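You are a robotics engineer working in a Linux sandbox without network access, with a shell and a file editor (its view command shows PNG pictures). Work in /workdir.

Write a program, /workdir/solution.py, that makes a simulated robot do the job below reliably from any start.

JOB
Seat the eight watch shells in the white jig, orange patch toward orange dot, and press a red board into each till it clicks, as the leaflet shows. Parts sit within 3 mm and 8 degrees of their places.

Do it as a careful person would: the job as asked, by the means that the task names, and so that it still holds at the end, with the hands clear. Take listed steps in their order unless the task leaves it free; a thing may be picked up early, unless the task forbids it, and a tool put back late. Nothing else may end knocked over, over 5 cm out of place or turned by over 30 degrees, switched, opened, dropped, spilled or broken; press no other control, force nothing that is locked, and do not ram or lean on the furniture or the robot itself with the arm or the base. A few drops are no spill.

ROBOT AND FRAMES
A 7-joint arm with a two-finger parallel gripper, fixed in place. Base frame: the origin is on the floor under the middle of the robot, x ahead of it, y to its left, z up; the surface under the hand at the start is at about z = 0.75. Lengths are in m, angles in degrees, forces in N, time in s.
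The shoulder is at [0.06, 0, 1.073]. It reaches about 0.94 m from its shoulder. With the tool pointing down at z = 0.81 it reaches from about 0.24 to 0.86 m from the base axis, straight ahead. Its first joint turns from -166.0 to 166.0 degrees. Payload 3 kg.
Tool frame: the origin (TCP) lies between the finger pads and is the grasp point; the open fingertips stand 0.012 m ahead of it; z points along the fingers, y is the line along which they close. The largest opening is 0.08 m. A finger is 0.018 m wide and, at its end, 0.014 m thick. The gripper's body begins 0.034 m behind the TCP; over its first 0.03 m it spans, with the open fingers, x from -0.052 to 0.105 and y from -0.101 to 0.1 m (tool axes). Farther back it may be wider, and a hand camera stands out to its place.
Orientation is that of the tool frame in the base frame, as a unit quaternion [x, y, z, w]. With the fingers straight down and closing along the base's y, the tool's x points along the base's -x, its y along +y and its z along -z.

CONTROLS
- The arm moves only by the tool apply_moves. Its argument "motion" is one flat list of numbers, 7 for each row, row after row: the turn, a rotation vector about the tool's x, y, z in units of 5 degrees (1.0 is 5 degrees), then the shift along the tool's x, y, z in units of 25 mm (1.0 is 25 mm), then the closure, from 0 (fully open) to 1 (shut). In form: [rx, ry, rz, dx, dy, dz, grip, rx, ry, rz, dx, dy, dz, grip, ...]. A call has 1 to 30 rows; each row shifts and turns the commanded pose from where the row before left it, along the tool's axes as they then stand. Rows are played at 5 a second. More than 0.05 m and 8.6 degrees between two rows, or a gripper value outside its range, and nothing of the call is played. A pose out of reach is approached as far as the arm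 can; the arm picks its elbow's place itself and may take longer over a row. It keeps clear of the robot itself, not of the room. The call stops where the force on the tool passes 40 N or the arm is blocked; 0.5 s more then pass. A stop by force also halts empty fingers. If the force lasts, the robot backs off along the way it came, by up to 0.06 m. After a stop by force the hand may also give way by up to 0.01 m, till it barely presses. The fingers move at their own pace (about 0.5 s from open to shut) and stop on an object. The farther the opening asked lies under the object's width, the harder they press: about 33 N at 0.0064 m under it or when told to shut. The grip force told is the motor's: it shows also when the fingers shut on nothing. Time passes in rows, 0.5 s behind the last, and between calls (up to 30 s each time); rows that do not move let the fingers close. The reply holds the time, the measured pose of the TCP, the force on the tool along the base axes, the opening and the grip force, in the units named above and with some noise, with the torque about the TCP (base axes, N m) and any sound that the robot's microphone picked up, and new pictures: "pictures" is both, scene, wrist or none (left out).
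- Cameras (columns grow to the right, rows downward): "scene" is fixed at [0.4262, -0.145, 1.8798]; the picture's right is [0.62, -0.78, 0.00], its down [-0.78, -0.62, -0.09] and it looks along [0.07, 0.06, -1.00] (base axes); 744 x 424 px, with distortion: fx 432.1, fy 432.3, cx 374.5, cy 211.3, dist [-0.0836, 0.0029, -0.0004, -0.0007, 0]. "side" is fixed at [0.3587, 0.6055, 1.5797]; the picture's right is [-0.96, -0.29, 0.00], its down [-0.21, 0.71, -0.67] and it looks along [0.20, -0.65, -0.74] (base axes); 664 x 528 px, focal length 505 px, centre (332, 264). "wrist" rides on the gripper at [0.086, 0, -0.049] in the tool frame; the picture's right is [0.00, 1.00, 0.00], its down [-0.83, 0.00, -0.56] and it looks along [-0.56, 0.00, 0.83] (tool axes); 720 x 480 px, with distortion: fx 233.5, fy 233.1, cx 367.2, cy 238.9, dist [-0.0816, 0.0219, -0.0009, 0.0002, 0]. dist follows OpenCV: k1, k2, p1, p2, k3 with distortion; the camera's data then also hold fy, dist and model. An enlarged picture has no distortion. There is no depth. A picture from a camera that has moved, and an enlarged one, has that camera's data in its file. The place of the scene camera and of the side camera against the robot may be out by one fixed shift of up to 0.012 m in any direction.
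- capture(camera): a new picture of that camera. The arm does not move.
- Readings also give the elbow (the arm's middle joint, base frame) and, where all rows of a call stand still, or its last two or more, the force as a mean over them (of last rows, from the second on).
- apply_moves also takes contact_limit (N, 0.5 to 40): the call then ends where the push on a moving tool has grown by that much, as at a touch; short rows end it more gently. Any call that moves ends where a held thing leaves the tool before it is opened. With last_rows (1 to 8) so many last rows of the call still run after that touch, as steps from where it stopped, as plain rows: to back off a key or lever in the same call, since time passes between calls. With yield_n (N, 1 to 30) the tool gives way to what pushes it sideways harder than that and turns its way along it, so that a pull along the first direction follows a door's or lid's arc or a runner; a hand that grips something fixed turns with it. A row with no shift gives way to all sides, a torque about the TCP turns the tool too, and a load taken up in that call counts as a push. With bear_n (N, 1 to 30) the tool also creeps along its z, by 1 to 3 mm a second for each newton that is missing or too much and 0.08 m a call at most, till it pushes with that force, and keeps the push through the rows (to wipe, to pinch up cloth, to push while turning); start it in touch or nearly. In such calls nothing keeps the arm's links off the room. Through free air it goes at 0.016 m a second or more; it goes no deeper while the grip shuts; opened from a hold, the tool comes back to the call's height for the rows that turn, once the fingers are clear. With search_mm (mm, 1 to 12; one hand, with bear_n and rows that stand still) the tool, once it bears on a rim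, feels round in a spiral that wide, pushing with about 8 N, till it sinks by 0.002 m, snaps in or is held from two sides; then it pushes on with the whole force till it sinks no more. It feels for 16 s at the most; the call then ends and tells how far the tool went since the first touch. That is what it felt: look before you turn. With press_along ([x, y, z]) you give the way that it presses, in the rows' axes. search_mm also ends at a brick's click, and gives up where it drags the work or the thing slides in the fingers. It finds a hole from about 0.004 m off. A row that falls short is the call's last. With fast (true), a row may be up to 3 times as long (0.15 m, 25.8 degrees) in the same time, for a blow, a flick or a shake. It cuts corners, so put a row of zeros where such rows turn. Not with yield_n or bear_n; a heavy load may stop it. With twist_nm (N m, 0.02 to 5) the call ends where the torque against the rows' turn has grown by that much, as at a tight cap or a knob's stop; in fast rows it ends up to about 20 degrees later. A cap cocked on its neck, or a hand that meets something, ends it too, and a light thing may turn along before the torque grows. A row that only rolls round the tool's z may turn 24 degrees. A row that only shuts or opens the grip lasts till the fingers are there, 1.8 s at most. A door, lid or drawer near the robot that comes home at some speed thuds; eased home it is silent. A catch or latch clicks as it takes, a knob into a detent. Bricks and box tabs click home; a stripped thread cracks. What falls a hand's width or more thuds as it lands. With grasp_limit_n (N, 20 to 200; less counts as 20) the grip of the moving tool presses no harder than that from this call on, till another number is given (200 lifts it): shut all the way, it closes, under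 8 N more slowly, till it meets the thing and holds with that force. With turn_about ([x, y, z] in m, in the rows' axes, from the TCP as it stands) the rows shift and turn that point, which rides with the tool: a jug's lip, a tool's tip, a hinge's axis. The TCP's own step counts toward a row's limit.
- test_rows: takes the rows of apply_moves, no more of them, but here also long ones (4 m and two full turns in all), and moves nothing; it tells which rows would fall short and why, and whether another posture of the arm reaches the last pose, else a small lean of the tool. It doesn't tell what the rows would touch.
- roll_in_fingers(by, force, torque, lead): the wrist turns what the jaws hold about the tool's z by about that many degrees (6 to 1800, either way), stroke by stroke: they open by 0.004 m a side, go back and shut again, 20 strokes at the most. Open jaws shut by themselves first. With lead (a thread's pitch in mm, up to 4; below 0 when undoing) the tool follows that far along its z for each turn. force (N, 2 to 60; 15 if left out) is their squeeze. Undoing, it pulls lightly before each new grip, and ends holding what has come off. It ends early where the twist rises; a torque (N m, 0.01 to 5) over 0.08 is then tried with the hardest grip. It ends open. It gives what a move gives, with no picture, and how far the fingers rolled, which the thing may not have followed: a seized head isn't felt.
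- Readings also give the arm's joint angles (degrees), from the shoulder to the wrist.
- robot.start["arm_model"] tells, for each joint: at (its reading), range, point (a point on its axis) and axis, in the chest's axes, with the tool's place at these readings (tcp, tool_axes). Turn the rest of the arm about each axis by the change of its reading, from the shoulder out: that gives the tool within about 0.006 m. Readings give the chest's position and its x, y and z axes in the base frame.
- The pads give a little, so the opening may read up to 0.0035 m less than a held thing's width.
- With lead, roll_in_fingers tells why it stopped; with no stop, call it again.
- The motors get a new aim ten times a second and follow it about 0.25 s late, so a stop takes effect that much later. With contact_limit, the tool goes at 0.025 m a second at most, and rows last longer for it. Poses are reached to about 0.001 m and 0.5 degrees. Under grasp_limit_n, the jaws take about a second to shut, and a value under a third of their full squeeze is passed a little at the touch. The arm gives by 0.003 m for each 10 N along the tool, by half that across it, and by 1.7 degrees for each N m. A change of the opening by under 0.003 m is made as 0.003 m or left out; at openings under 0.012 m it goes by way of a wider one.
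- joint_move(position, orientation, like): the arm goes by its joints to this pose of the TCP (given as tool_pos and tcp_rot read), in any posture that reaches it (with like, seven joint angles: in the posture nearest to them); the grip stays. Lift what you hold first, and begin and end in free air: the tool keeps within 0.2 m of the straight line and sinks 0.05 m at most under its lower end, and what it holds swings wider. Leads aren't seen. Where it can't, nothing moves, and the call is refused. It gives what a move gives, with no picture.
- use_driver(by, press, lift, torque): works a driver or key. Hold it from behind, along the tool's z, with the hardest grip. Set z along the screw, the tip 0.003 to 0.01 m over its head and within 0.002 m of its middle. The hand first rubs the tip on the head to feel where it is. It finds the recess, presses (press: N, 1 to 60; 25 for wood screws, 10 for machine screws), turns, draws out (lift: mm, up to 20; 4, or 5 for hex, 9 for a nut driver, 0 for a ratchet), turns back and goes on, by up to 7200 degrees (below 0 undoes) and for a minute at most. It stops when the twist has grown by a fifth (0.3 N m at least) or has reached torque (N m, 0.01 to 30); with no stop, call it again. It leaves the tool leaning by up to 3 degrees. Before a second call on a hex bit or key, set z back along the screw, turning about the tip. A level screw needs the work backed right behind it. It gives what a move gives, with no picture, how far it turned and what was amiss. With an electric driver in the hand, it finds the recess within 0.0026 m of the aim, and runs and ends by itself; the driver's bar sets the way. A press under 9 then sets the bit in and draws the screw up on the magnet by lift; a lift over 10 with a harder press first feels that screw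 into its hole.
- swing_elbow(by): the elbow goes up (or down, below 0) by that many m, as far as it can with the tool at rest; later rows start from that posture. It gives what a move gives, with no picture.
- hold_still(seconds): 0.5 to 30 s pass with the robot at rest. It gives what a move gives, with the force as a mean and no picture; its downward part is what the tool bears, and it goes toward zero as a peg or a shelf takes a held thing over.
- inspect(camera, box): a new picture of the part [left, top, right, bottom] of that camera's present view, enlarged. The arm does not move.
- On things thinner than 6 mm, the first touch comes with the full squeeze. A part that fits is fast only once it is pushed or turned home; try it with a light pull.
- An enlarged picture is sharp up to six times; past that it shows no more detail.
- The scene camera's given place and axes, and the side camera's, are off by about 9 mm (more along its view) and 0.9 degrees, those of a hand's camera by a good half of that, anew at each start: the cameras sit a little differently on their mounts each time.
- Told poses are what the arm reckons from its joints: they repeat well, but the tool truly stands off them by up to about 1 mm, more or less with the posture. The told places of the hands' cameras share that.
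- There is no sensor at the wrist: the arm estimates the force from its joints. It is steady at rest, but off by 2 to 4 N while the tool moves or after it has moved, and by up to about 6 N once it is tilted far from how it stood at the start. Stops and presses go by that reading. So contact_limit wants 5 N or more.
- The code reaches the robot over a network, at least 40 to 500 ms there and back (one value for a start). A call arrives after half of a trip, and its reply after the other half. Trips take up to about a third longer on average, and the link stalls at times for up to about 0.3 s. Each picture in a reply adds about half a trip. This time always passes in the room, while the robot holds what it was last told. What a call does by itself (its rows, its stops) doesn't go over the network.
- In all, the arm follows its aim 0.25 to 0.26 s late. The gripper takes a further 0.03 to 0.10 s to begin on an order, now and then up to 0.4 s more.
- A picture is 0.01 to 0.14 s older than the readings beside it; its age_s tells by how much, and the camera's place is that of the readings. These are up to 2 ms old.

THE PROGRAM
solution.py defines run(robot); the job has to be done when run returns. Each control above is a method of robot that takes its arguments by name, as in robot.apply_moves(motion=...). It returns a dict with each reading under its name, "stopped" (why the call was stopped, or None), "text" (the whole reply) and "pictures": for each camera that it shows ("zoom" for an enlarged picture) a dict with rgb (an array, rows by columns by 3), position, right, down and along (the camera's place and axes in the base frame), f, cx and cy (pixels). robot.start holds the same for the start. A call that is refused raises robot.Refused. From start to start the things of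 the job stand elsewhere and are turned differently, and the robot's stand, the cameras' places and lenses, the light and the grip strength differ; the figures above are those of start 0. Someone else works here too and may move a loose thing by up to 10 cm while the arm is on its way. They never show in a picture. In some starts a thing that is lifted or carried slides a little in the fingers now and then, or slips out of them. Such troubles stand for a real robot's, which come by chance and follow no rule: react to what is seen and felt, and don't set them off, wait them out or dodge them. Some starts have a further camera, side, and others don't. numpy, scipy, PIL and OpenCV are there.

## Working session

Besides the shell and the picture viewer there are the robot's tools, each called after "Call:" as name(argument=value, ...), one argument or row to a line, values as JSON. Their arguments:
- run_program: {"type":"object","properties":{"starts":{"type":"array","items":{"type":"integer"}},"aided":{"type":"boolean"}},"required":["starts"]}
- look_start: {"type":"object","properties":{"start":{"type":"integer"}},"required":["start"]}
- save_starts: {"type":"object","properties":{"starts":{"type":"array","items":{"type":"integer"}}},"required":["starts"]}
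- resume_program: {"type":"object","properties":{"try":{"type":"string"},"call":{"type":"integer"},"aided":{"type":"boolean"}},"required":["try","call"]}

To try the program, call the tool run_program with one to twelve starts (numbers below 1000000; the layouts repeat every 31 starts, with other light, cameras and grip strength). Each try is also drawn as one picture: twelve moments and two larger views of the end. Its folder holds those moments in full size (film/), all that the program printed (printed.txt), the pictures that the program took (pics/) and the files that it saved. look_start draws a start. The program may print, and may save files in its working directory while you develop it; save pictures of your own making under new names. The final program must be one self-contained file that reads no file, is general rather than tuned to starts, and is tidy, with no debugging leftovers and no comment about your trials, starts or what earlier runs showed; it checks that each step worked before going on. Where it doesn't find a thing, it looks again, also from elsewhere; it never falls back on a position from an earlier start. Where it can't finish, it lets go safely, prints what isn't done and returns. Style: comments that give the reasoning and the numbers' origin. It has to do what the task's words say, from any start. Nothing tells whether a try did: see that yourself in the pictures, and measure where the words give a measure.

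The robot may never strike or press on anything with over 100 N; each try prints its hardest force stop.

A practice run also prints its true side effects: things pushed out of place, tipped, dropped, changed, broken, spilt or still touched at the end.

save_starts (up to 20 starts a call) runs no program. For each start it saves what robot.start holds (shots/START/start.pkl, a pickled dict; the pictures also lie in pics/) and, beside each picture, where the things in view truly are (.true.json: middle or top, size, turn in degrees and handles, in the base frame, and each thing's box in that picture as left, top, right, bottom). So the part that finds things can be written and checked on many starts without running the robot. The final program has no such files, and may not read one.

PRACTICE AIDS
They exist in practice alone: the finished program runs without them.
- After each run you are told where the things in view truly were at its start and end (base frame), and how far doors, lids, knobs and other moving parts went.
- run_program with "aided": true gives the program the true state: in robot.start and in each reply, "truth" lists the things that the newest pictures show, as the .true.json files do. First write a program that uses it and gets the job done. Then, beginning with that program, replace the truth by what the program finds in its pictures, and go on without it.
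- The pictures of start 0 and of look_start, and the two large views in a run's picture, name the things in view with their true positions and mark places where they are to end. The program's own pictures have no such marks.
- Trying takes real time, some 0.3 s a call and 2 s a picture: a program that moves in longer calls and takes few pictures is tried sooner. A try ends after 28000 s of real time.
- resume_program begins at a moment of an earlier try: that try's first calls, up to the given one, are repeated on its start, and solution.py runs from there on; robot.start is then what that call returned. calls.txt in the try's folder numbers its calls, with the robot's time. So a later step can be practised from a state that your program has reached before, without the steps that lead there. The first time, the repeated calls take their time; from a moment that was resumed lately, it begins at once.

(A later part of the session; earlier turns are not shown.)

```bash
cd /workdir && ls && cat mk.sh && wc -l src/*.py && diff -r src src_059 && echo same
```

```text
dev
mk.sh
pics
runs
shots
solution.py
src
src_011
src_027
src_033
src_038
src_042
src_046
src_058
src_059
start0
#!/bin/sh
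# mk.sh [extra files]: builds solution.py
cd /workdir; cat src/a_vision.py src/b_arm.py src/c_place.py src/d_job.py > dev/sol.py; cat dev/sol.py "$@" > solution.py; python3 -m py_compile solution.py && wc -l dev/sol.py; rm -rf __pycache__
  472 src/a_vision.py
  270 src/b_arm.py
  414 src/c_place.py
  580 src/d_job.py
 1736 total
same
```

```bash
cd /workdir && cat src/a_vision.py
```

```text
"""Seat eight watch shells in the jig and press a red board into each.

The order is the leaflet's: a shell into the far left nest, its board, seven
more shells, seven more boards. A board's battery ends on the side away from
the orange dot.

The wrist camera and the arm's joints are first calibrated on the jig's dots.
Parts are then found by fitting their edges in enlarged pictures, again before
each grip, and once more in the fingers, so that a moved or slid part costs no
accuracy. A board is only 1 mm thick and can't be pinched off the table; it is
carried, with the lightest grip, by its battery, which stands up on stiff leads.

Boards that lie on the jig are cleared off first, and eased out where they are
wedged between the nests. A part that can't be taken the way it has to go in
(too far, tilted, hemmed in, fallen over) is put upright on a free spot and taken
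anew. After any mishap the table is surveyed again, and the job goes on from
what is seen.

Poses are 4 x 4 matrices, lengths in m and angles in degrees. The sizes of the
things were triangulated in calibrated close-ups.
"""
from collections import Counter
from copy import copy
from dataclasses import dataclass
from itertools import permutations, product

import cv2
import numpy as np
from numpy.linalg import inv, norm
from scipy.optimize import least_squares
from scipy.spatial.transform import Rotation
from scipy.stats import siegelslopes

MM = 0.001
UP = np.array([0.0, 0.0, 1.0])
TABLE_Z = 0.75  # As told; the calibration measures it.


class Trouble(Exception):
    """A step did not work; the job goes on from what is seen next."""


# ---------------------------------------------------------------- geometry

def pose(rotation=np.eye(3), place=(0, 0, 0)):
    rotation, place = np.asarray(rotation, float), np.asarray(place, float)
    out = np.zeros(np.broadcast_shapes(rotation.shape[:-2], place.shape[:-1]) + (4, 4))
    out[..., :3, :3], out[..., :3, 3], out[..., 3, 3] = rotation, place, 1
    return out


def shift(x=0.0, y=0.0, z=0.0):
    return pose(place=(x, y, z))


def spin(axis, degrees):
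    vector = np.multiply.outer(np.radians(degrees), np.eye(3)["xyz".index(axis)])
    return pose(Rotation.from_rotvec(vector).as_matrix())


def nudge(six):
    """The pose of a rotation vector (radians) and a shift."""
    return pose(Rotation.from_rotvec(six[:3]).as_matrix(), six[3:])


def carry(frames, points):
    """Points (n x 3) given in one or many frames, in the frames' parent."""
    return np.asarray(points) @ np.swapaxes(frames[..., :3, :3], -1, -2) + frames[..., None, :3, 3]


def unit(vectors):
    return vectors / np.maximum(norm(vectors, axis=-1, keepdims=True), 1e-12)


def dot(a, b):
    return np.sum(a * b, axis=-1)


def angle(a, b):
    return np.degrees(np.arccos(np.clip(dot(unit(a), unit(b)), -1, 1)))


def heading(vectors):
    return np.degrees(np.arctan2(vectors[..., 1], vectors[..., 0]))


def tilt(frames):
    return angle(frames[..., :3, 2], UP)


def levelled(frame):
    return shift(*frame[:3, 3]) @ spin("z", heading(frame[:3, 0]))


def apart(a, b):
    """The distance and the angle between two poses."""
    turn = Rotation.from_matrix(a[:3, :3].T @ b[:3, :3])
    return norm(a[:3, 3] - b[:3, 3]), np.degrees(turn.magnitude())


def lattice(xs, ys, zs):
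    """All points with these coordinates, which are in mm."""
    return np.array(list(product(xs, ys, zs)), float) * MM


# ---------------------------------------------------------------- pictures

class View:
    """A picture with its camera; `correction` leads from its told pose to its true one."""

    def __init__(self, picture, correction=np.eye(4)):
        self.rgb = np.asarray(picture["rgb"], np.float32)
        axes = np.column_stack([picture[key] for key in ("right", "down", "along")])
        self.told = pose(Rotation.from_matrix(axes).as_matrix(), picture["position"])
        self.pose = self.told @ correction
        self.focal = np.array([picture["f"], picture.get("fy", picture["f"])])
        self.centre = np.array([picture["cx"], picture["cy"]])
        self.dist = np.array(picture.get("dist", np.zeros(5)), float)
        self.size = np.array(self.rgb.shape[1::-1])
        self.fingers = np.zeros(self.rgb.shape[:2], np.float32)  # 1 where they hide the view.

    def project(self, points):
        local = (points - self.pose[:3, 3]) @ self.pose[:3, :3]
        # Clipping sends what is beside or behind the camera far out of the picture.
        x, y = (np.clip(local[..., i] / np.maximum(local[..., 2], 1e-6), -3, 3) for i in (0, 1))
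        k1, k2, p1, p2, k3 = self.dist
        r2 = x * x + y * y
        gain = 1 + r2 * (k1 + r2 * (k2 + r2 * k3))
        bent = [x * gain + 2 * p1 * x * y + p2 * (r2 + 2 * x * x),
                y * gain + 2 * p2 * x * y + p1 * (r2 + 2 * y * y)]
        return np.stack(bent, -1) * self.focal + self.centre

    def on_plane(self, pixels, z):
        """Where the rays of these pixels meet the level plane at z."""
        bent = ((np.asarray(pixels, float) - self.centre) / self.focal).reshape(-1, 1, 2)
        flat = cv2.undistortPointsIter(bent, np.eye(3), self.dist, None, None,
                                       (cv2.TERM_CRITERIA_COUNT, 20, 0)).reshape(-1, 2)
        rays = np.column_stack([flat, np.ones(len(flat))]) @ self.pose[:3, :3].T
        return self.pose[:3, 3] + rays * (z - self.pose[2, 3]) / np.minimum(rays[:, 2:], -1e-3)

    def shows(self, points, border=2):
        pixels = self.project(points)
        return np.all((pixels >= border) & (pixels < self.size - border), axis=-1)

    def scale(self, point):
        """Pixels for each metre at this point."""
        return self.focal[0] / max((point - self.pose[:3, 3]) @ self.pose[:3, 2], 0.03)


def sample(image, pixels):
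    return cv2.remap(image, pixels.astype(np.float32), None, cv2.INTER_LINEAR,
                     borderMode=cv2.BORDER_REPLICATE)


def colours(rgb):
    """Masks of the colours at the work place, as ratios so that shade doesn't matter."""
    r, g, b = np.moveaxis(rgb + 4.0, -1, 0)
    pale = np.maximum(g, b) < 1.25 * r  # White under any cast; the table has 1.4 even in glare.
    blue = ~pale & (b > 1.45 * g)       # The table has about 1.1, tray and mat 1.7 or more.
    return {"pale": pale, "blue": blue, "table": ~pale & ~blue & (g > 1.25 * r),
            "red": (r > 1.35 * g) & (r > g + 14) & (b > 0.85 * g)}


def blobs(mask, least):
    """The pixels (column, row) of each patch of at least so many, the largest first."""
    _, labels, stats, _ = cv2.connectedComponentsWithStats(mask.astype(np.uint8))
    order = 1 + np.argsort(-stats[1:, cv2.CC_STAT_AREA])
    return [np.argwhere(labels == i)[:, ::-1] for i in order if stats[i, cv2.CC_STAT_AREA] >= least]


def peaks(score, spacing, least, most):
    """The highest points (column, row) of an image, at least `spacing` pixels apart."""
    score, found = score.astype(np.float32), []
    while len(found) < most:
        _, value, _, where = cv2.minMaxLoc(score)
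        if value <= least:
            break
        found.append(np.array(where))
        cv2.circle(score, where, int(spacing), float(least) - 1, -1)
    return found


# ---------------------------------------------------------------- the parts

# Weights on red, green and blue that are higher inside an edge than outside it.
RED, NOT_RED, ORANGE = (1, -1, 0), (-1, 1, 0), (1, 0, -1)
BRIGHT, BLACK = (0.6, 0.4, 0), (0.3, -0.7, -0.6)
OUTLINE, BOLD, FINE = range(3)


def polygon_edges(corners, top, foot, tint, role, spacing=1.0):
    """Samples along an anticlockwise polygon (mm): x, y, top, foot, normal, tint, role."""
    corners, rows = np.array(corners, float), []
    for a, b in zip(corners, np.roll(corners, -1, axis=0)):
        count = max(1, int(norm(b - a) / spacing))
        along = unit(b - a)
        rows += [[*(a + (b - a) * (i + 0.5) / count), top, foot, along[1], -along[0], *tint, role]
                 for i in range(count)]
    return rows


def box_edges(x, y, length, width, *rest):
    corners = np.array([(-1, -1), (1, -1), (1, 1), (-1, 1)]) * (length / 2, width / 2)
    return polygon_edges(corners + (x, y), *rest)


def disc_edges(x, y, radius, z, tint, count):
    turns = np.arange(count) * 2 * np.pi / count
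    return [[x + radius * c, y + radius * s, z, z, c, s, *tint, FINE]
            for c, s in zip(np.cos(turns), np.sin(turns))]


class Face:
    """One side of a part as pictures show it, in a frame whose z points out of it.

    edges: what is fitted. mark: a patch of colour that leads the search, as its place, its
    tint, the least of that tint for its brightness, and its radius.
    """

    def __init__(self, edges, mark):
        self.edges, self.mark = np.array(edges), mark

    def hidden(self, points, normals, eye):
        return np.zeros(len(points), bool)

    def seen_edges(self, eye, rough):
        """Points, normals and tints of the edges to fit from `eye` (in the part's frame)."""
        points, role = self.edges[:, :3] * MM, self.edges[:, 9]
        normals = np.column_stack([self.edges[:, 4:6], np.zeros(len(points))])
        facing = dot(eye - points, normals) > 0
        # A raised block meets its ground at its foot on the near side, at its top on the far one.
        points[facing, 2] = self.edges[facing, 3] * MM
        # Fine marks would be mixed up from afar; the near outline is blurred by the side face.
        use = role != FINE if rough else ~(facing & (role == OUTLINE))
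        use &= ~self.hidden(points, normals, eye)
        return points[use], normals[use], self.edges[use, 6:9]


class Kind(Face):
    """A sort of part, and its upper side. Its frame lies in the middle of its underside, with
    the jig's axes when it is seated.

    underside: in that frame turned over about x. handle: points of what the pads take;
    grip_at: its middle, which is to lie grip_depth ahead of the TCP. grips: closing axis, width
    and cost, the one that it is put in with first. play: the gap at each open finger. pitch:
    the hand's, for the best view of it. body: points on its hull. seat_z: its height over the
    nest's floor. sure_fit: a share of edges midway between a fallen one's and the best that
    chance gives among all turns.
    """

    def __init__(self):
        super().__init__(self.edges, self.mark)

    def face_toward(self, point):
        """The side that is seen from a point, and that side's frame."""
        return (self, np.eye(4)) if point[2] > 0 else (self.underside, spin("x", 180))


class Shell(Kind):
    """38 x 32 x 9.2 mm with an opening of 33.6 x 27.6; the patch lies toward -x."""
    name = "shell"
    edges = np.array(
        box_edges(0, 0, 26.75, 20.75, 3.2, 3.2, BRIGHT, BOLD, 1.2)      # Grey floor.
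        + box_edges(-8.58, 0, 7.8, 12.05, 3.43, 3.43, ORANGE, BOLD)     # Patch.
        + [row for x, y in product((-16.23, 16.23), (-13.23, 13.23))    # Brass screws.
           for row in disc_edges(x, y, 0.74, 9.15, BRIGHT, 10)])
    mark = np.array([-8.0, 0, 3.5]) * MM, ORANGE, 0.12, 3 * MM
    underside = Face(  # Glare changes all but its outline, whose corners are rounded by 6.5 mm.
        polygon_edges([(np.copysign(12.5, c) + 6.5 * c, np.copysign(9.5, s) + 6.5 * s)
                       for turn in np.radians(np.arange(7.5, 360, 15))
                       for c, s in [(np.cos(turn), np.sin(turn))]], -1.2, -6.3, BLACK, BOLD),
        (np.array([0, 0, -3]) * MM, BLACK, -0.85, 9 * MM))
    handle = np.vstack([lattice(range(-15, 16, 2), (-16, 16), range(2, 10)),
                        lattice((-19, 19), range(-11, 12, 2), range(2, 10))])
    grip_at, grip_depth = np.array([0, 0, 7.0]) * MM, 7.2 * MM  # The tips stay 2.2 mm up.
    grips = [((0, 1, 0), 32 * MM, 0), ((1, 0, 0), 38 * MM, 30)]
    body = lattice(np.linspace(-18, 18, 13), np.linspace(-15, 15, 11), (0, 9.3))
    play, pitch, seat_z, sure_fit = 3 * MM, 0, 0.0, 0.78

    def hidden(self, points, normals, eye):
        """What lies behind the near wall."""
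        at_rim = points + (eye - points) * (9.2 * MM - points[:, 2:]) / (eye[2] - points[:, 2:])
        return (points[:, 2] < 9 * MM) & np.any(abs(at_rim[:, :2]) > (16.2 * MM, 13.2 * MM), axis=1)


class Board(Kind):
    """31.5 x 25.5 x 1 mm; the battery stands beyond +x and leans out, the motor lies beyond -y."""
    name = "board"
    pieces = np.array([(-1.7, 1.73, 5.15, 5.15, 1.97),      # x, y, length, width, top: black chip,
                       (-12.46, -0.87, 2.73, 11.35, 2.67),  # long socket,
                       (-1.91, -4.05, 15.6, 3.8, 2.55),     # gold row,
                       (-1.8, -9.6, 6.95, 2.75, 2.6),       # short socket,
                       (7.64, -6.7, 3.05, 2.68, 1.6),       # small chip,
                       (5.2, -23.0, 8.0, 8.0, 5.2)])        # motor.
    edges = np.array(
        polygon_edges([(-15.83, -12.83), (15.83, -12.83), (15.83, 12.83), (-11.0, 12.83),
                       (-15.83, 8.0)], 0.95, 0.5, RED, OUTLINE, 1.2)
        + [row for piece in pieces[:-1] for row in box_edges(*piece, 1, NOT_RED, BOLD, 1.1)]
        + box_edges(11.16, 5.16, 3.6, 4.5, 2.68, 2.68, NOT_RED, FINE)   # Silver can.
        + disc_edges(-13.2, -10.23, 1.46, 1.1, NOT_RED, 12)             # Gold rings and a pad.
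        + disc_edges(12.23, 10.2, 1.46, 1.1, NOT_RED, 12)
        + disc_edges(-7.44, -11.13, 0.82, 1.1, NOT_RED, 6)
        + [row for x, y in ((-6.87, 10.55), (4.24, 10.55), (8.68, 10.55), (-2.42, 8.38), (-9.1, -9.2))
           for row in box_edges(x, y, 0.96, 1.7, 1.1, 1.1, NOT_RED, FINE)]  # Small white marks.
        + [row for x, y in ((-2.03, 10.9), (-8.7, 4.33), (-8.7, -0.1), (2.45, 2.12), (11.33, -8.8))
           for row in box_edges(x, y, 1.7, 0.96, 1.1, 1.1, NOT_RED, FINE)])
    mark = np.array([1.0, 1.5, 1.0]) * MM, RED, 0.12, 9 * MM
    underside = Face(
        polygon_edges([(-15.83, -8.0), (-11.0, -12.83), (15.83, -12.83), (15.83, 12.83),
                       (-15.83, 12.83)], 0, -0.5, RED, OUTLINE, 1.2)
        + [row for piece in ((-0.72, 2.52, 11.4, 5.15), (-10.57, 4.08, 4.55, 7.2),  # Label, can
                             (5.6, -5.2, 7.6, 7.25), (9.45, 7.65, 6.4, 2.95))       # and chips.
           for row in box_edges(*piece, 0, 0, NOT_RED, BOLD, 1.1)]
        + [row for x, y, radius in ((-9.18, -4.14, 2.1), (-2.46, -4.14, 2.1), (-13.2, 10.2, 1.46))
           for row in disc_edges(x, y, radius, 0, NOT_RED, 12)],                    # Gold pads.
        (np.zeros(3), RED, 0.12, 9 * MM))
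    motor = np.array([5.0, -22.0, 3.0]) * MM
    battery = shift(26.3 * MM, 0, 11.5 * MM) @ spin("z", 6) @ spin("y", 14)  # 3.6 x 16 x 19 mm.
    handle = carry(battery, lattice((-1.8, 1.8), range(-8, 9, 2), np.arange(-9, 9.5, 1.0)))
    grip_at, grip_depth = carry(battery, [(0, 0, 5 * MM)])[0], 3 * MM  # The tips clear a shell's rim.
    # Held by its edges the battery swivels at a touch, so that grip only serves to fetch it.
    grips = [(battery[:3, 0], 3.6 * MM, 0), (battery[:3, 1], 16 * MM, 100)]
    body = np.vstack([lattice(np.linspace(-15, 15, 11), np.linspace(-12, 12, 9), (0, 2.8)),
                      lattice((2, 5, 8), range(-27, -11, 3), (5.5,)),   # Motor and its leads.
                      lattice((15, 18, 21), (-2, 2), (7,)),             # Battery leads.
                      carry(battery, lattice((-1.8, 1.8), np.linspace(-8, 8, 6), (-9, -3, 3, 9.5)))])
    play, pitch, sure_fit = 4.5 * MM, 12, 0.65
    seat_z = 4.7 * MM  # It lies at 5.1 mm and clicks down to 4.3.

    def hidden(self, points, normals, eye):
        """Edges with no red to be seen beside them, for a piece or the battery in the way."""
        beside = points + np.where(self.edges[:, 9:] == OUTLINE, -0.4, 0.4) * MM * normals
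        heights = np.array([1, 1.5, 1.9, 2.5, 3.8, 5])[:, None, None] * MM
        rays = (beside + (eye - beside) * (heights - beside[:, 2:]) / (eye[2] - beside[:, 2:])) / MM
        covered = np.any(abs(rays[0, :, :2]) > (15.8, 12.8), axis=1)
        for x, y, length, width, top in self.pieces:
            covered |= np.all(abs(rays - (x, y, 0)) < (length / 2, width / 2, top), axis=2).any(axis=0)
        points, eye = carry(inv(self.battery), points), carry(inv(self.battery), [eye])[0]
        crossing = points + (eye - points) * points[:, :1] / (points[:, :1] - max(eye[0], 1e-6))
        return covered | ((eye[0] > 0) & (abs(crossing[:, 1]) < 9.5 * MM) & (crossing[:, 2] < 13 * MM))


SHELL, BOARD = Shell(), Board()
BOARD_TOP = 2.8 * MM  # Its highest pieces, which take the press.
CATCHES = 5.1 * MM    # How high it lies in its shell before the click.
# Shares of edges met: a right pose in plain view has over 0.7, a wrong one under 0.35.
FAIR_FIT, GOOD_FIT = 0.5, 0.7


def refine(view, face, frame, reaches=(2.5, 1.5, 1.1, 0.6, 0.45, 0.45)):
    """Draw a pose onto the edges in an enlarged picture, seeking them within ever smaller
    reaches (mm). Gives the share of edges that were met, and the pose."""
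    share = 0.0
    for reach in reaches:
        eye = (inv(frame) @ view.pose)[:3, 3]
        points, normals, tints = face.seen_edges(eye, rough=reach > 1)
        if eye[2] < 0.2 * norm(eye) or len(points) < 30:
            return 0.0, frame
        pixels = view.project(carry(frame, points))
        inside = view.shows(carry(frame, points)) & (sample(view.fingers, pixels[None])[0] < 0.5)
        along = unit(view.project(carry(frame, points + 1e-4 * np.cross(UP, normals))) - pixels)
        across = np.column_stack([-along[:, 1], along[:, 0]])
        per_mm = view.scale(frame[:3, 3]) * MM
        step = max(reach * per_mm, 3.0) / 12
        soft = cv2.GaussianBlur(view.rgb, (0, 0), max(0.8, step))
        lines = pixels[:, None] + across[:, None] * step * np.arange(-14, 15)[:, None]
        profile = dot(sample(soft, lines), tints[:, None])
        fall = profile[:, :-2] - profile[:, 2:]
        crests = fall[:, 1:-1] * (fall[:, 1:-1] >= np.maximum(fall[:, :-2], fall[:, 2:]))
        best = 1 + np.argmax(crests * np.exp(-(np.arange(-12, 13) / 16) ** 2), axis=1)
        before, top, after = (fall[np.arange(len(best)), best + i] for i in (-1, 0, 1))
        vertex = np.clip((after - before) / np.maximum(2 * (2 * top - before - after), 1e-6), -1, 1)
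        found = pixels + across * ((best - 13 + vertex) * step)[:, None]
        clear = inside & (top >= np.maximum(before, after))
        clear &= top > max(0.2 * np.percentile(top, 75), 0.8)
        # Gauss-Newton with Cauchy weights; the damping (mm, and 20 mm for a radian) holds
        # what a picture barely tells.
        for _ in range(4):
            to_camera = inv(view.pose) @ frame
            local = carry(to_camera, points)
            flat = local[:, :2] / local[:, 2:]
            miss = dot(found - flat * view.focal - view.centre, across)
            slope = np.column_stack([across, -dot(across, flat)]) * view.focal[0] / local[:, 2:]
            slope = slope @ to_camera[:3, :3]
            jacobian = np.hstack([np.cross(points, slope), slope])
            weighted = jacobian.T * clear / (1 + (miss / (2.5 * step)) ** 2) ** 2
            damping = np.diag(np.repeat([20.0, 1 / MM], 3) * per_mm) ** 2 * 0.02 * reach ** 2
            frame = frame @ nudge(np.linalg.solve(weighted @ jacobian + damping, weighted @ miss))
        met = clear & (abs(miss) < max(0.12 * per_mm, 0.8))
        share = met.sum() / max(inside.sum(), 0.65 * len(points))
    return share, frame


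def best_fit(fits):
    return max(fits, key=lambda fit: fit[0])


# Turns to try in a search: every 12 degrees about a face's normal, which leans by so much in
# so many ways. Only a part that has fallen lies steeply.
FLAT_TURNS, STEEP_TURNS = (
    np.concatenate([spin("z", way) @ spin("y", lean) @ spin("z", np.arange(0, 360, 12) - way)
                    for lean, ways in leans for way in np.arange(ways) * 360 / ways])
    for leans in (((0, 1), (16, 6), (32, 10)), ((50, 15), (68, 18), (86, 20))))


def search(view, face, near, within, turns=FLAT_TURNS):
    """The best fit (share, pose) of a face in any of these turns, up to `within` from a point."""
    place, tint, least, radius = face.mark
    turns = turns[angle(turns[:, :3, 2], view.pose[:3, 3] - near) < 78]  # Others are seen edge-on.
    shrink = min(1.0, 1 / (view.scale(near) * 0.6 * MM))  # Down to 0.6 mm a pixel.
    per_metre = view.scale(near) * shrink
    small = cv2.resize(view.rgb, None, fx=shrink, fy=shrink, interpolation=cv2.INTER_AREA)
    glow = np.clip(small @ np.float32(tint) / (small.mean(axis=2) + 20) - least, 0, 0.25)
    glow = cv2.GaussianBlur(glow, (0, 0), radius * per_metre, borderType=cv2.BORDER_CONSTANT)
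    rows, columns = np.indices(glow.shape)
    middle = view.project(near) * shrink
    glow[np.hypot(columns - middle[0], rows - middle[1]) > (within + 0.01) * per_metre] = 0
    small = cv2.GaussianBlur(small, (0, 0), 0.7 * MM * per_metre)
    points, normals, tints = (a[::2] for a in face.seen_edges(UP, rough=True))
    offsets = lattice(np.arange(-6, 6.1, 1.5), np.arange(-6, 6.1, 1.5), [0])[:, :2] * per_metre
    fits = [(0.0, None)]
    spots = peaks(glow, 0.025 * per_metre, max(0.01, 0.4 * glow.max()), 3)
    for peak in sorted(spots, key=lambda spot: norm(spot - middle)):
        anchor = view.on_plane([(peak + 0.5) / shrink], near[2] + place[2])[0]
        frames = shift(*anchor) @ turns @ shift(*-place)
        inner, outer = (view.project(carry(frames, points + side * MM * normals)) * shrink - 0.5
                        for side in (-1, 1))
        scores = np.array([
            np.tanh(np.einsum("fpc,pc->fp", sample(small, inner + offset)
                              - sample(small, outer + offset), tints) / 30).mean(axis=1)
            for offset in offsets])
        tried = []
        for index in np.argsort(-scores.max(axis=0)):
            if any(apart(frames[index], other)[1] < 25 for other in tried):
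                continue
            tried.append(frames[index])
            move = view.pose[:3, :2] @ offsets[np.argmax(scores[:, index])] / per_metre
            fits.append(refine(view, face, shift(*move) @ frames[index]))
            if len(tried) == 10 or fits[-1][0] > GOOD_FIT:
                break
        if best_fit(fits)[0] > FAIR_FIT:
            break
    frame = best_fit(fits)[1]
    if frame is None or norm((frame[:3, 3] - near)[:2]) > within + 5 * MM:  # That is a neighbour.
        return 0.0, None
    # A flat thing looks nearly the same with its normal mirrored in the line of sight.
    sight = unit(view.pose[:3, 3] - frame[:3, 3]) @ frame[:3, :3]
    mirror = unit(np.cross(UP, sight)) * 2 * np.radians(angle(UP, sight))
    fits += [refine(view, face, frame @ nudge([*turn, 0, 0, 0])) for turn in (0 * UP, mirror)]
    fits.append(refine(view, face, best_fit(fits)[1]))  # The distance settles slowest.
    return best_fit(fits)


def fallen_fits(views, kind, near, within):
    """The sure fits of a part that lies upside down, or steeply and so up to 16 mm higher."""
    for view, rise, (side, turns) in product(views, (-8, 0, 8, 16), ((UP, STEEP_TURNS), (-UP, FLAT_TURNS))):
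        face, flip = kind.face_toward(side)
        share, frame = search(view, face, near + rise * MM * UP, within, turns)
        if share > kind.sure_fit:
            yield share, frame @ flip


def locate(view, kind, guess, within):
    """The pose of a part that should be about at `guess`, or None."""
    face, flip = kind.face_toward((inv(guess) @ view.pose)[:3, 3])
    guess = guess @ flip
    fits = [refine(view, face, guess), refine(view, face, guess, (0.9, 0.7, 0.6, 0.45, 0.45))]
    for rise in (0, -4, 4, -8, 8):  # A search counts on the height, which a slide changes.
        if best_fit(fits)[0] < (FAIR_FIT if rise else GOOD_FIT):
            fits.append(search(view, face, guess[:3, 3] + rise * MM * UP, within))
    share, frame = best_fit(fits)
    return frame @ flip if share > FAIR_FIT and apart(frame, guess)[0] < within else None
```

```bash
cd /workdir && cat src/b_arm.py
```

```text
# ---------------------------------------------------------------- the arm

SHOULDER = np.array([0.06, 0.0, 1.073])
DOWN = spin("y", 180)  # The fingers point down and the camera is on the side of -x.
FULL_OPENING = 0.08
TIP = 0.012            # From the TCP to the fingertips.
GRIP_FORCE = 20        # The least there is.
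TOUCH_FORCE = 9        # Well over the force reading's error of 4 N.


def ramp(values):
    return np.maximum(values, 0)


def wrapped(degrees):
    return (degrees + 180) % 360 - 180


def posture(tools):
    """With the elbow up: the wrist's room to spare, outward or down to 60 mm over the table, and
    about its three joint angles, the last one from the middle of its range. The lengths are
    those of robot.start["arm_model"]."""
    upper_arm, forearm_length, kink, offset, hand = 0.3266, 0.3928, np.radians(12.1), 0.088, 0.207
    x, y, z = (tools[..., :3, i] for i in range(3))
    knuckle = tools[..., :3, 3] - hand * z - SHOULDER
    aside = ahead = unit(np.cross(z, np.cross(UP, knuckle)))
    for _ in range(4):  # The forearm's line and the wrist's place depend on each other.
        wrist = knuckle - offset * aside
        span, out = norm(wrist, axis=-1), unit(wrist * (1, 1, 0))
        cosine = (span ** 2 + forearm_length ** 2 - upper_arm ** 2) / (2 * span * forearm_length)
        slope = (np.arcsin(wrist[..., 2] / span) - np.arccos(np.clip(cosine, -1, 1)) - kink)[..., None]
        forearm = out * np.cos(slope) + UP * np.sin(slope)
        # A nearly straight wrist could roll any way; it is taken to stay as it usually is.
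        aside = unit(forearm - dot(forearm, z)[..., None] * z
                     + ramp(0.3 - dot(forearm, ahead))[..., None] * ahead)
    twist = np.degrees(np.arctan2(dot(aside, y), -dot(aside, x)))
    spare = np.minimum(upper_arm + forearm_length - span, SHOULDER[2] + wrist[..., 2] - TABLE_Z - 0.06)
    return spare, angle(aside, ahead), 90 - angle(forearm, ahead), wrapped(twist + 45)


def strain(tools):
    """How awkward these poses are for the arm. It is infinite out of reach and near the joints'
    ends: a bend of -33 degrees and a twist of 164, which is less certain with a straight wrist."""
    spare, roll, bend, twist = posture(tools)
    twist = abs(twist) + 1.5 * ramp(20 - bend)
    cost = 1500 * ramp(0.025 - spare) + ramp(22 - bend) + 0.3 * ramp(roll - 45) + 2 * ramp(twist - 140)
    return np.where((spare > 0.002) & (bend > -20) & (roll < 100) & (twist < 161), cost, np.inf)


def handy(tool):
    """A pose to look from, drawn toward the shoulder and turned as far as the arm needs."""
    inward = unit((SHOULDER - tool[:3, 3]) * (1, 1, 0))
    pulls, turns = np.array(list(product(np.arange(0, 0.3, 0.01), range(-40, 41, 10)))).T
    tools = pose(spin("z", turns)[:, :3, :3] @ tool[:3, :3], tool[:3, 3] + np.outer(pulls, inward))
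    return tools[np.argmin(strain(tools) + 300 * pulls + abs(turns))]


def lean_and_yaw(tool):
    """A tool's turn as a lean (rotation vector) that follows a turn about the vertical."""
    lean = unit(np.cross(-UP, tool[:3, 2])) * np.radians(angle(-UP, tool[:3, 2]))
    return lean, heading(-Rotation.from_rotvec(-lean).apply(tool[:3, 0]))


def line(a, b, step, least=1):
    """Poses on the straight way from a to b, each within a row's limits of the one before."""
    (lean_a, yaw_a), (lean_b, yaw_b) = lean_and_yaw(a), lean_and_yaw(b)
    turn = wrapped(yaw_b - yaw_a)
    turning = abs(turn) + np.degrees(norm(lean_b - lean_a))
    count = int(np.ceil(max(least, apart(a, b)[0] / step, turning / 8)))
    parts = np.arange(1, count + 1) / count
    leans = Rotation.from_rotvec(lean_a + np.outer(parts, lean_b - lean_a)).as_matrix()
    places = a[:3, 3] + np.outer(parts, b[:3, 3] - a[:3, 3])
    return list(pose(leans, places) @ spin("z", yaw_a + parts * turn) @ DOWN)


def twist_evenly(route):
    """The route with the tool so turned that the last joint goes evenly from its first angle
    to its final one, and so never through the gap in its range."""
    twists = posture(route)[3]
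    return route @ spin("z", np.linspace(twists[0], twists[-1], len(route)) - twists)


def finger_points(opening):
    """The fingers are 18 mm wide and 14 thick at the tips; behind the TCP they slant outward."""
    one = np.vstack([lattice(np.linspace(-9, 9, 7), np.linspace(0, 14 + 0.45 * ramp(-z), 6), [z])
                     for z in (12, 8, 4, 0, -6, -12, -20, -28)]) + (0, opening / 2, 0)
    return np.vstack([one, one * (1, -1, 1)])


HAND_POINTS = np.vstack([
    lattice(np.linspace(-21, 21, 8), np.linspace(-102, 102, 35), [-32]),    # Underside, 2 mm spare.
    lattice((-27, 27), np.linspace(-104, 104, 27), [-44]),
    lattice((-34, 0, 34), np.linspace(-104, 104, 15), (-60, -100)),
    lattice([-54], np.linspace(-104, 104, 15), (-60, -100)),                # Cable.
    lattice(np.linspace(68, 107, 7), np.linspace(-17, 17, 6), (-34, -66)),  # Camera.
    lattice((-65, 0, 65), (-65, 0, 65), (-120, -200, -290))])               # Wrist.


def hand_points(opening):
    return np.vstack([HAND_POINTS, finger_points(opening)])


def tool_by_joints(model, angles):
    """The tool's pose at these joint angles, in the chest's axes."""
    turns = np.radians(np.subtract(angles, model["at"]))[:, None] * model["axis"]
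    turns, points = Rotation.from_rotvec(turns), np.array(model["point"], float)
    return np.linalg.multi_dot([*pose(turns.as_matrix(), points - turns.apply(points)),
                                pose(np.transpose(model["tool_axes"]), model["tcp"])])


class Arm:
    """Moves, grip and wrist camera, in calibrated poses of the base frame."""

    def __init__(self, robot):
        self.robot = robot
        self.offsets = np.zeros(7)   # What the joints' readings lack.
        self.correction = np.eye(4)  # How the camera sits off its told place on the hand.
        self.read(robot.start)
        self.aim = self.tool  # Rows go on from the commanded pose, so it is kept track of.
        self.closure = 1 - self.opening / FULL_OPENING
        self.clicked = False  # Whether a click has been heard since this was last cleared.
        self.first_picture = robot.start["pictures"]["wrist"]
        self.mount = inv(self.tool) @ View(self.first_picture).told

    def tool_error(self, reading, offsets):
        """What leads from the tool's told pose to its true one, with these offsets of the joints."""
        model, angles = self.robot.start["arm_model"], np.array(reading["joint angles"])
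        return inv(tool_by_joints(model, angles)) @ tool_by_joints(model, angles + offsets)

    def camera_error(self, tool_error, correction):
        return inv(self.mount) @ tool_error @ self.mount @ correction

    def read(self, reading):
        self.reading, self.error = reading, self.tool_error(reading, self.offsets)
        told = pose(Rotation.from_quat(reading["tcp_rot"]).as_matrix(), reading["tool_pos"])
        self.tool = told @ self.error

    @property
    def opening(self):
        return self.reading["gripper_width"]

    @property
    def holding(self):
        return self.closure == 1 and self.opening > 1.5 * MM

    def follow(self, poses, pressing=False, **options):
        """Play rows through these poses; tells whether they ran to their end."""
        for first in range(0, len(poses), 30):
            batch, motion = poses[first:first + 30], []
            for a, b in zip([self.aim] + batch, batch):
                step = self.error @ inv(a) @ b @ inv(self.error)  # Rows are in the told axes.
                motion += [*Rotation.from_matrix(step[:3, :3]).as_rotvec(degrees=True) / 5,
                           *step[:3, 3] / 0.025, np.clip(self.closure, 0, 1)]
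            told_aim = batch[-1] @ inv(self.error)
            self.read(self.robot.apply_moves(motion=[float(v) for v in motion], **options))
            self.clicked |= any(word in str(self.reading.get("heard")) for word in ("snap", "click"))
            self.aim = told_aim @ self.error
            if self.reading["stopped"] or "out of reach" in self.reading["text"]:
                self.aim = self.tool
                return False
            if not pressing:
                # The tool scatters by 0.3 mm round its aim, so one reading only counts for a
                # half; a larger gap is no scatter.
                gap = inv(self.aim) @ self.tool
                weight = 1 if norm(gap[:3, 3]) > 1.5 * MM else 1 / 2
                self.aim = self.aim @ nudge(
                    weight * np.r_[Rotation.from_matrix(gap[:3, :3]).as_rotvec(), gap[:3, 3]])
        return True

    def run_through(self, corners, step=0.035):
        """Go through free air from pose to pose. The still row at the end steadies pictures."""
        goal = corners[-1]
        for _ in range(3):
            rows = [row for a, b in zip([self.aim, *corners], corners) for row in line(a, b, step)]
            if not self.follow(rows + [goal]):
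                raise Trouble(self.reading["stopped"] or "the way leads out of reach")
            distance, turn = apart(self.tool, goal)
            if distance < 1.5 * MM and turn < 1.5:
                return
            corners = [goal]
        raise Trouble("the arm doesn't get to its place")

    def move(self, goal, step=0.012):
        self.run_through([goal], step)

    def settle(self, goal):
        """Come down to a pose, anew until the tool's scatter sideways happens to be small."""
        for _ in range(5):
            self.run_through([shift(z=2.5 * MM) @ goal, goal], 4 * MM)
            if norm((self.tool - goal)[:2, 3]) < 0.35 * MM:
                break

    def feel(self, goal, step=2 * MM, force=TOUCH_FORCE):
        """Go slowly until a touch; gives the way that was left."""
        self.follow(line(self.aim, goal, step), pressing=True, contact_limit=force)
        return apart(self.tool, goal)[0]

    def bear(self, touch, force):
        """Press down from the pose of first touch, until there is a click or that force."""
        self.move(shift(z=5 * MM) @ touch)
        idle = self.reading["ft_force"][2]
        for depth in np.arange(2, 20, 1.5) * MM:  # The arm gives by 1 mm for 2 to 4 N.
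            free = self.follow(line(self.aim, shift(z=-depth) @ touch, 1.6 * MM), pressing=True)
            if self.clicked or not free or self.reading["ft_force"][2] - idle > force:
                break

    def ease(self, force, turn, length):
        """Push what is held with a steady force and turn it slowly, until it has gone that far
        or stays put. A wedged part only creeps, by 0.2 mm and 0.6 degrees a second."""
        start, shut, turned, trail = self.tool, self.opening, 0.0, []
        while self.holding and len(trail) < 150:
            # The part lags behind the tool by 1 mm for 6 N.
            left = length + norm(self.reading["ft_force"]) / 6 * MM - apart(self.tool, start)[0]
            if left < 0:
                break
            if self.opening < shut + 0.6 * MM:  # A part that lags in its turn prises the jaws open.
                turned = min(turned + 1.5, norm(turn))
            lack = (force + self.reading["ft_force"]) / 4 * MM  # Arm and pads give 1 mm for 4 N.
            goal = pose(Rotation.from_rotvec(turned * unit(turn), degrees=True).as_matrix() @ start[:3, :3],
                        self.aim[:3, 3] + unit(lack) * min(norm(lack), left + MM, 2.5 * MM))
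            self.follow(line(self.aim, goal, MM, least=5), pressing=True)
            trail.append(np.r_[self.tool[:3, 3] / MM, turned])
            if len(trail) > 8 and norm(trail[-1] - trail[-9]) < 0.6:
                break
        self.follow(line(self.aim, self.tool, 2 * MM), pressing=True)

    def open(self, opening, force=GRIP_FORCE):
        self.closure = 1 - opening / FULL_OPENING
        self.follow([self.aim] * 3, pressing=True, grasp_limit_n=force)

    def route(self, goal):
        """The straight way from here to a pose, with poses enough for the last joint's turn."""
        twist = abs(posture(goal)[3] - posture(self.aim)[3])
        return np.array([self.aim] + line(self.aim, goal, 0.025, twist / 6))

    def raise_elbow(self):
        """The arm leaves its elbow wherever a turn has put it, but `posture` counts on it up."""
        if abs(self.reading["joint angles"][2]) > 20:
            self.read(self.robot.swing_elbow(by=0.3))
            self.aim = self.tool

    def unwind(self, goal):
        """Go by the joints to a pose near the start's height, in the usual posture."""
        like = [float(heading(goal[:3, 3] - SHOULDER)), -10, 0, 130, 0, 60, 0]
        self.read(self.robot.joint_move(
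            position=goal[:3, 3].tolist(), like=like,
            orientation=Rotation.from_matrix(goal[:3, :3]).as_quat().tolist()))
        self.aim = self.tool

    def picture(self):
        picture = self.robot.capture(camera="wrist")["pictures"]["wrist"]
        return View(picture, self.camera_error(self.error, self.correction))

    def close_up(self, point, radius):
        """An enlarged picture of what lies within `radius` of a point."""
        view = View(self.first_picture)
        view.pose = self.tool @ self.mount @ self.correction
        # Pictures are 3 by 2, and a box under 120 x 80 pixels gains no detail.
        half = np.clip(radius * view.scale(point), 40, view.size[1] / 2) * np.array([1.5, 1])
        middle = np.clip(view.project(point), half, view.size - half)
        box = [int(v) for v in (*(middle - half), *(middle + half))]
        picture = self.robot.inspect(camera="wrist", box=box)["pictures"]["zoom"]
        view = View(picture, self.camera_error(self.error, self.correction))
        for finger in np.split(finger_points(self.opening), 2):
            for piece in finger[finger[:, 2] >= 0], finger[finger[:, 2] <= 0]:
                outline = cv2.convexHull(view.project(carry(self.tool, piece)).astype(np.int32))
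                cv2.fillConvexPoly(view.fingers, outline, 1)
        return view
```

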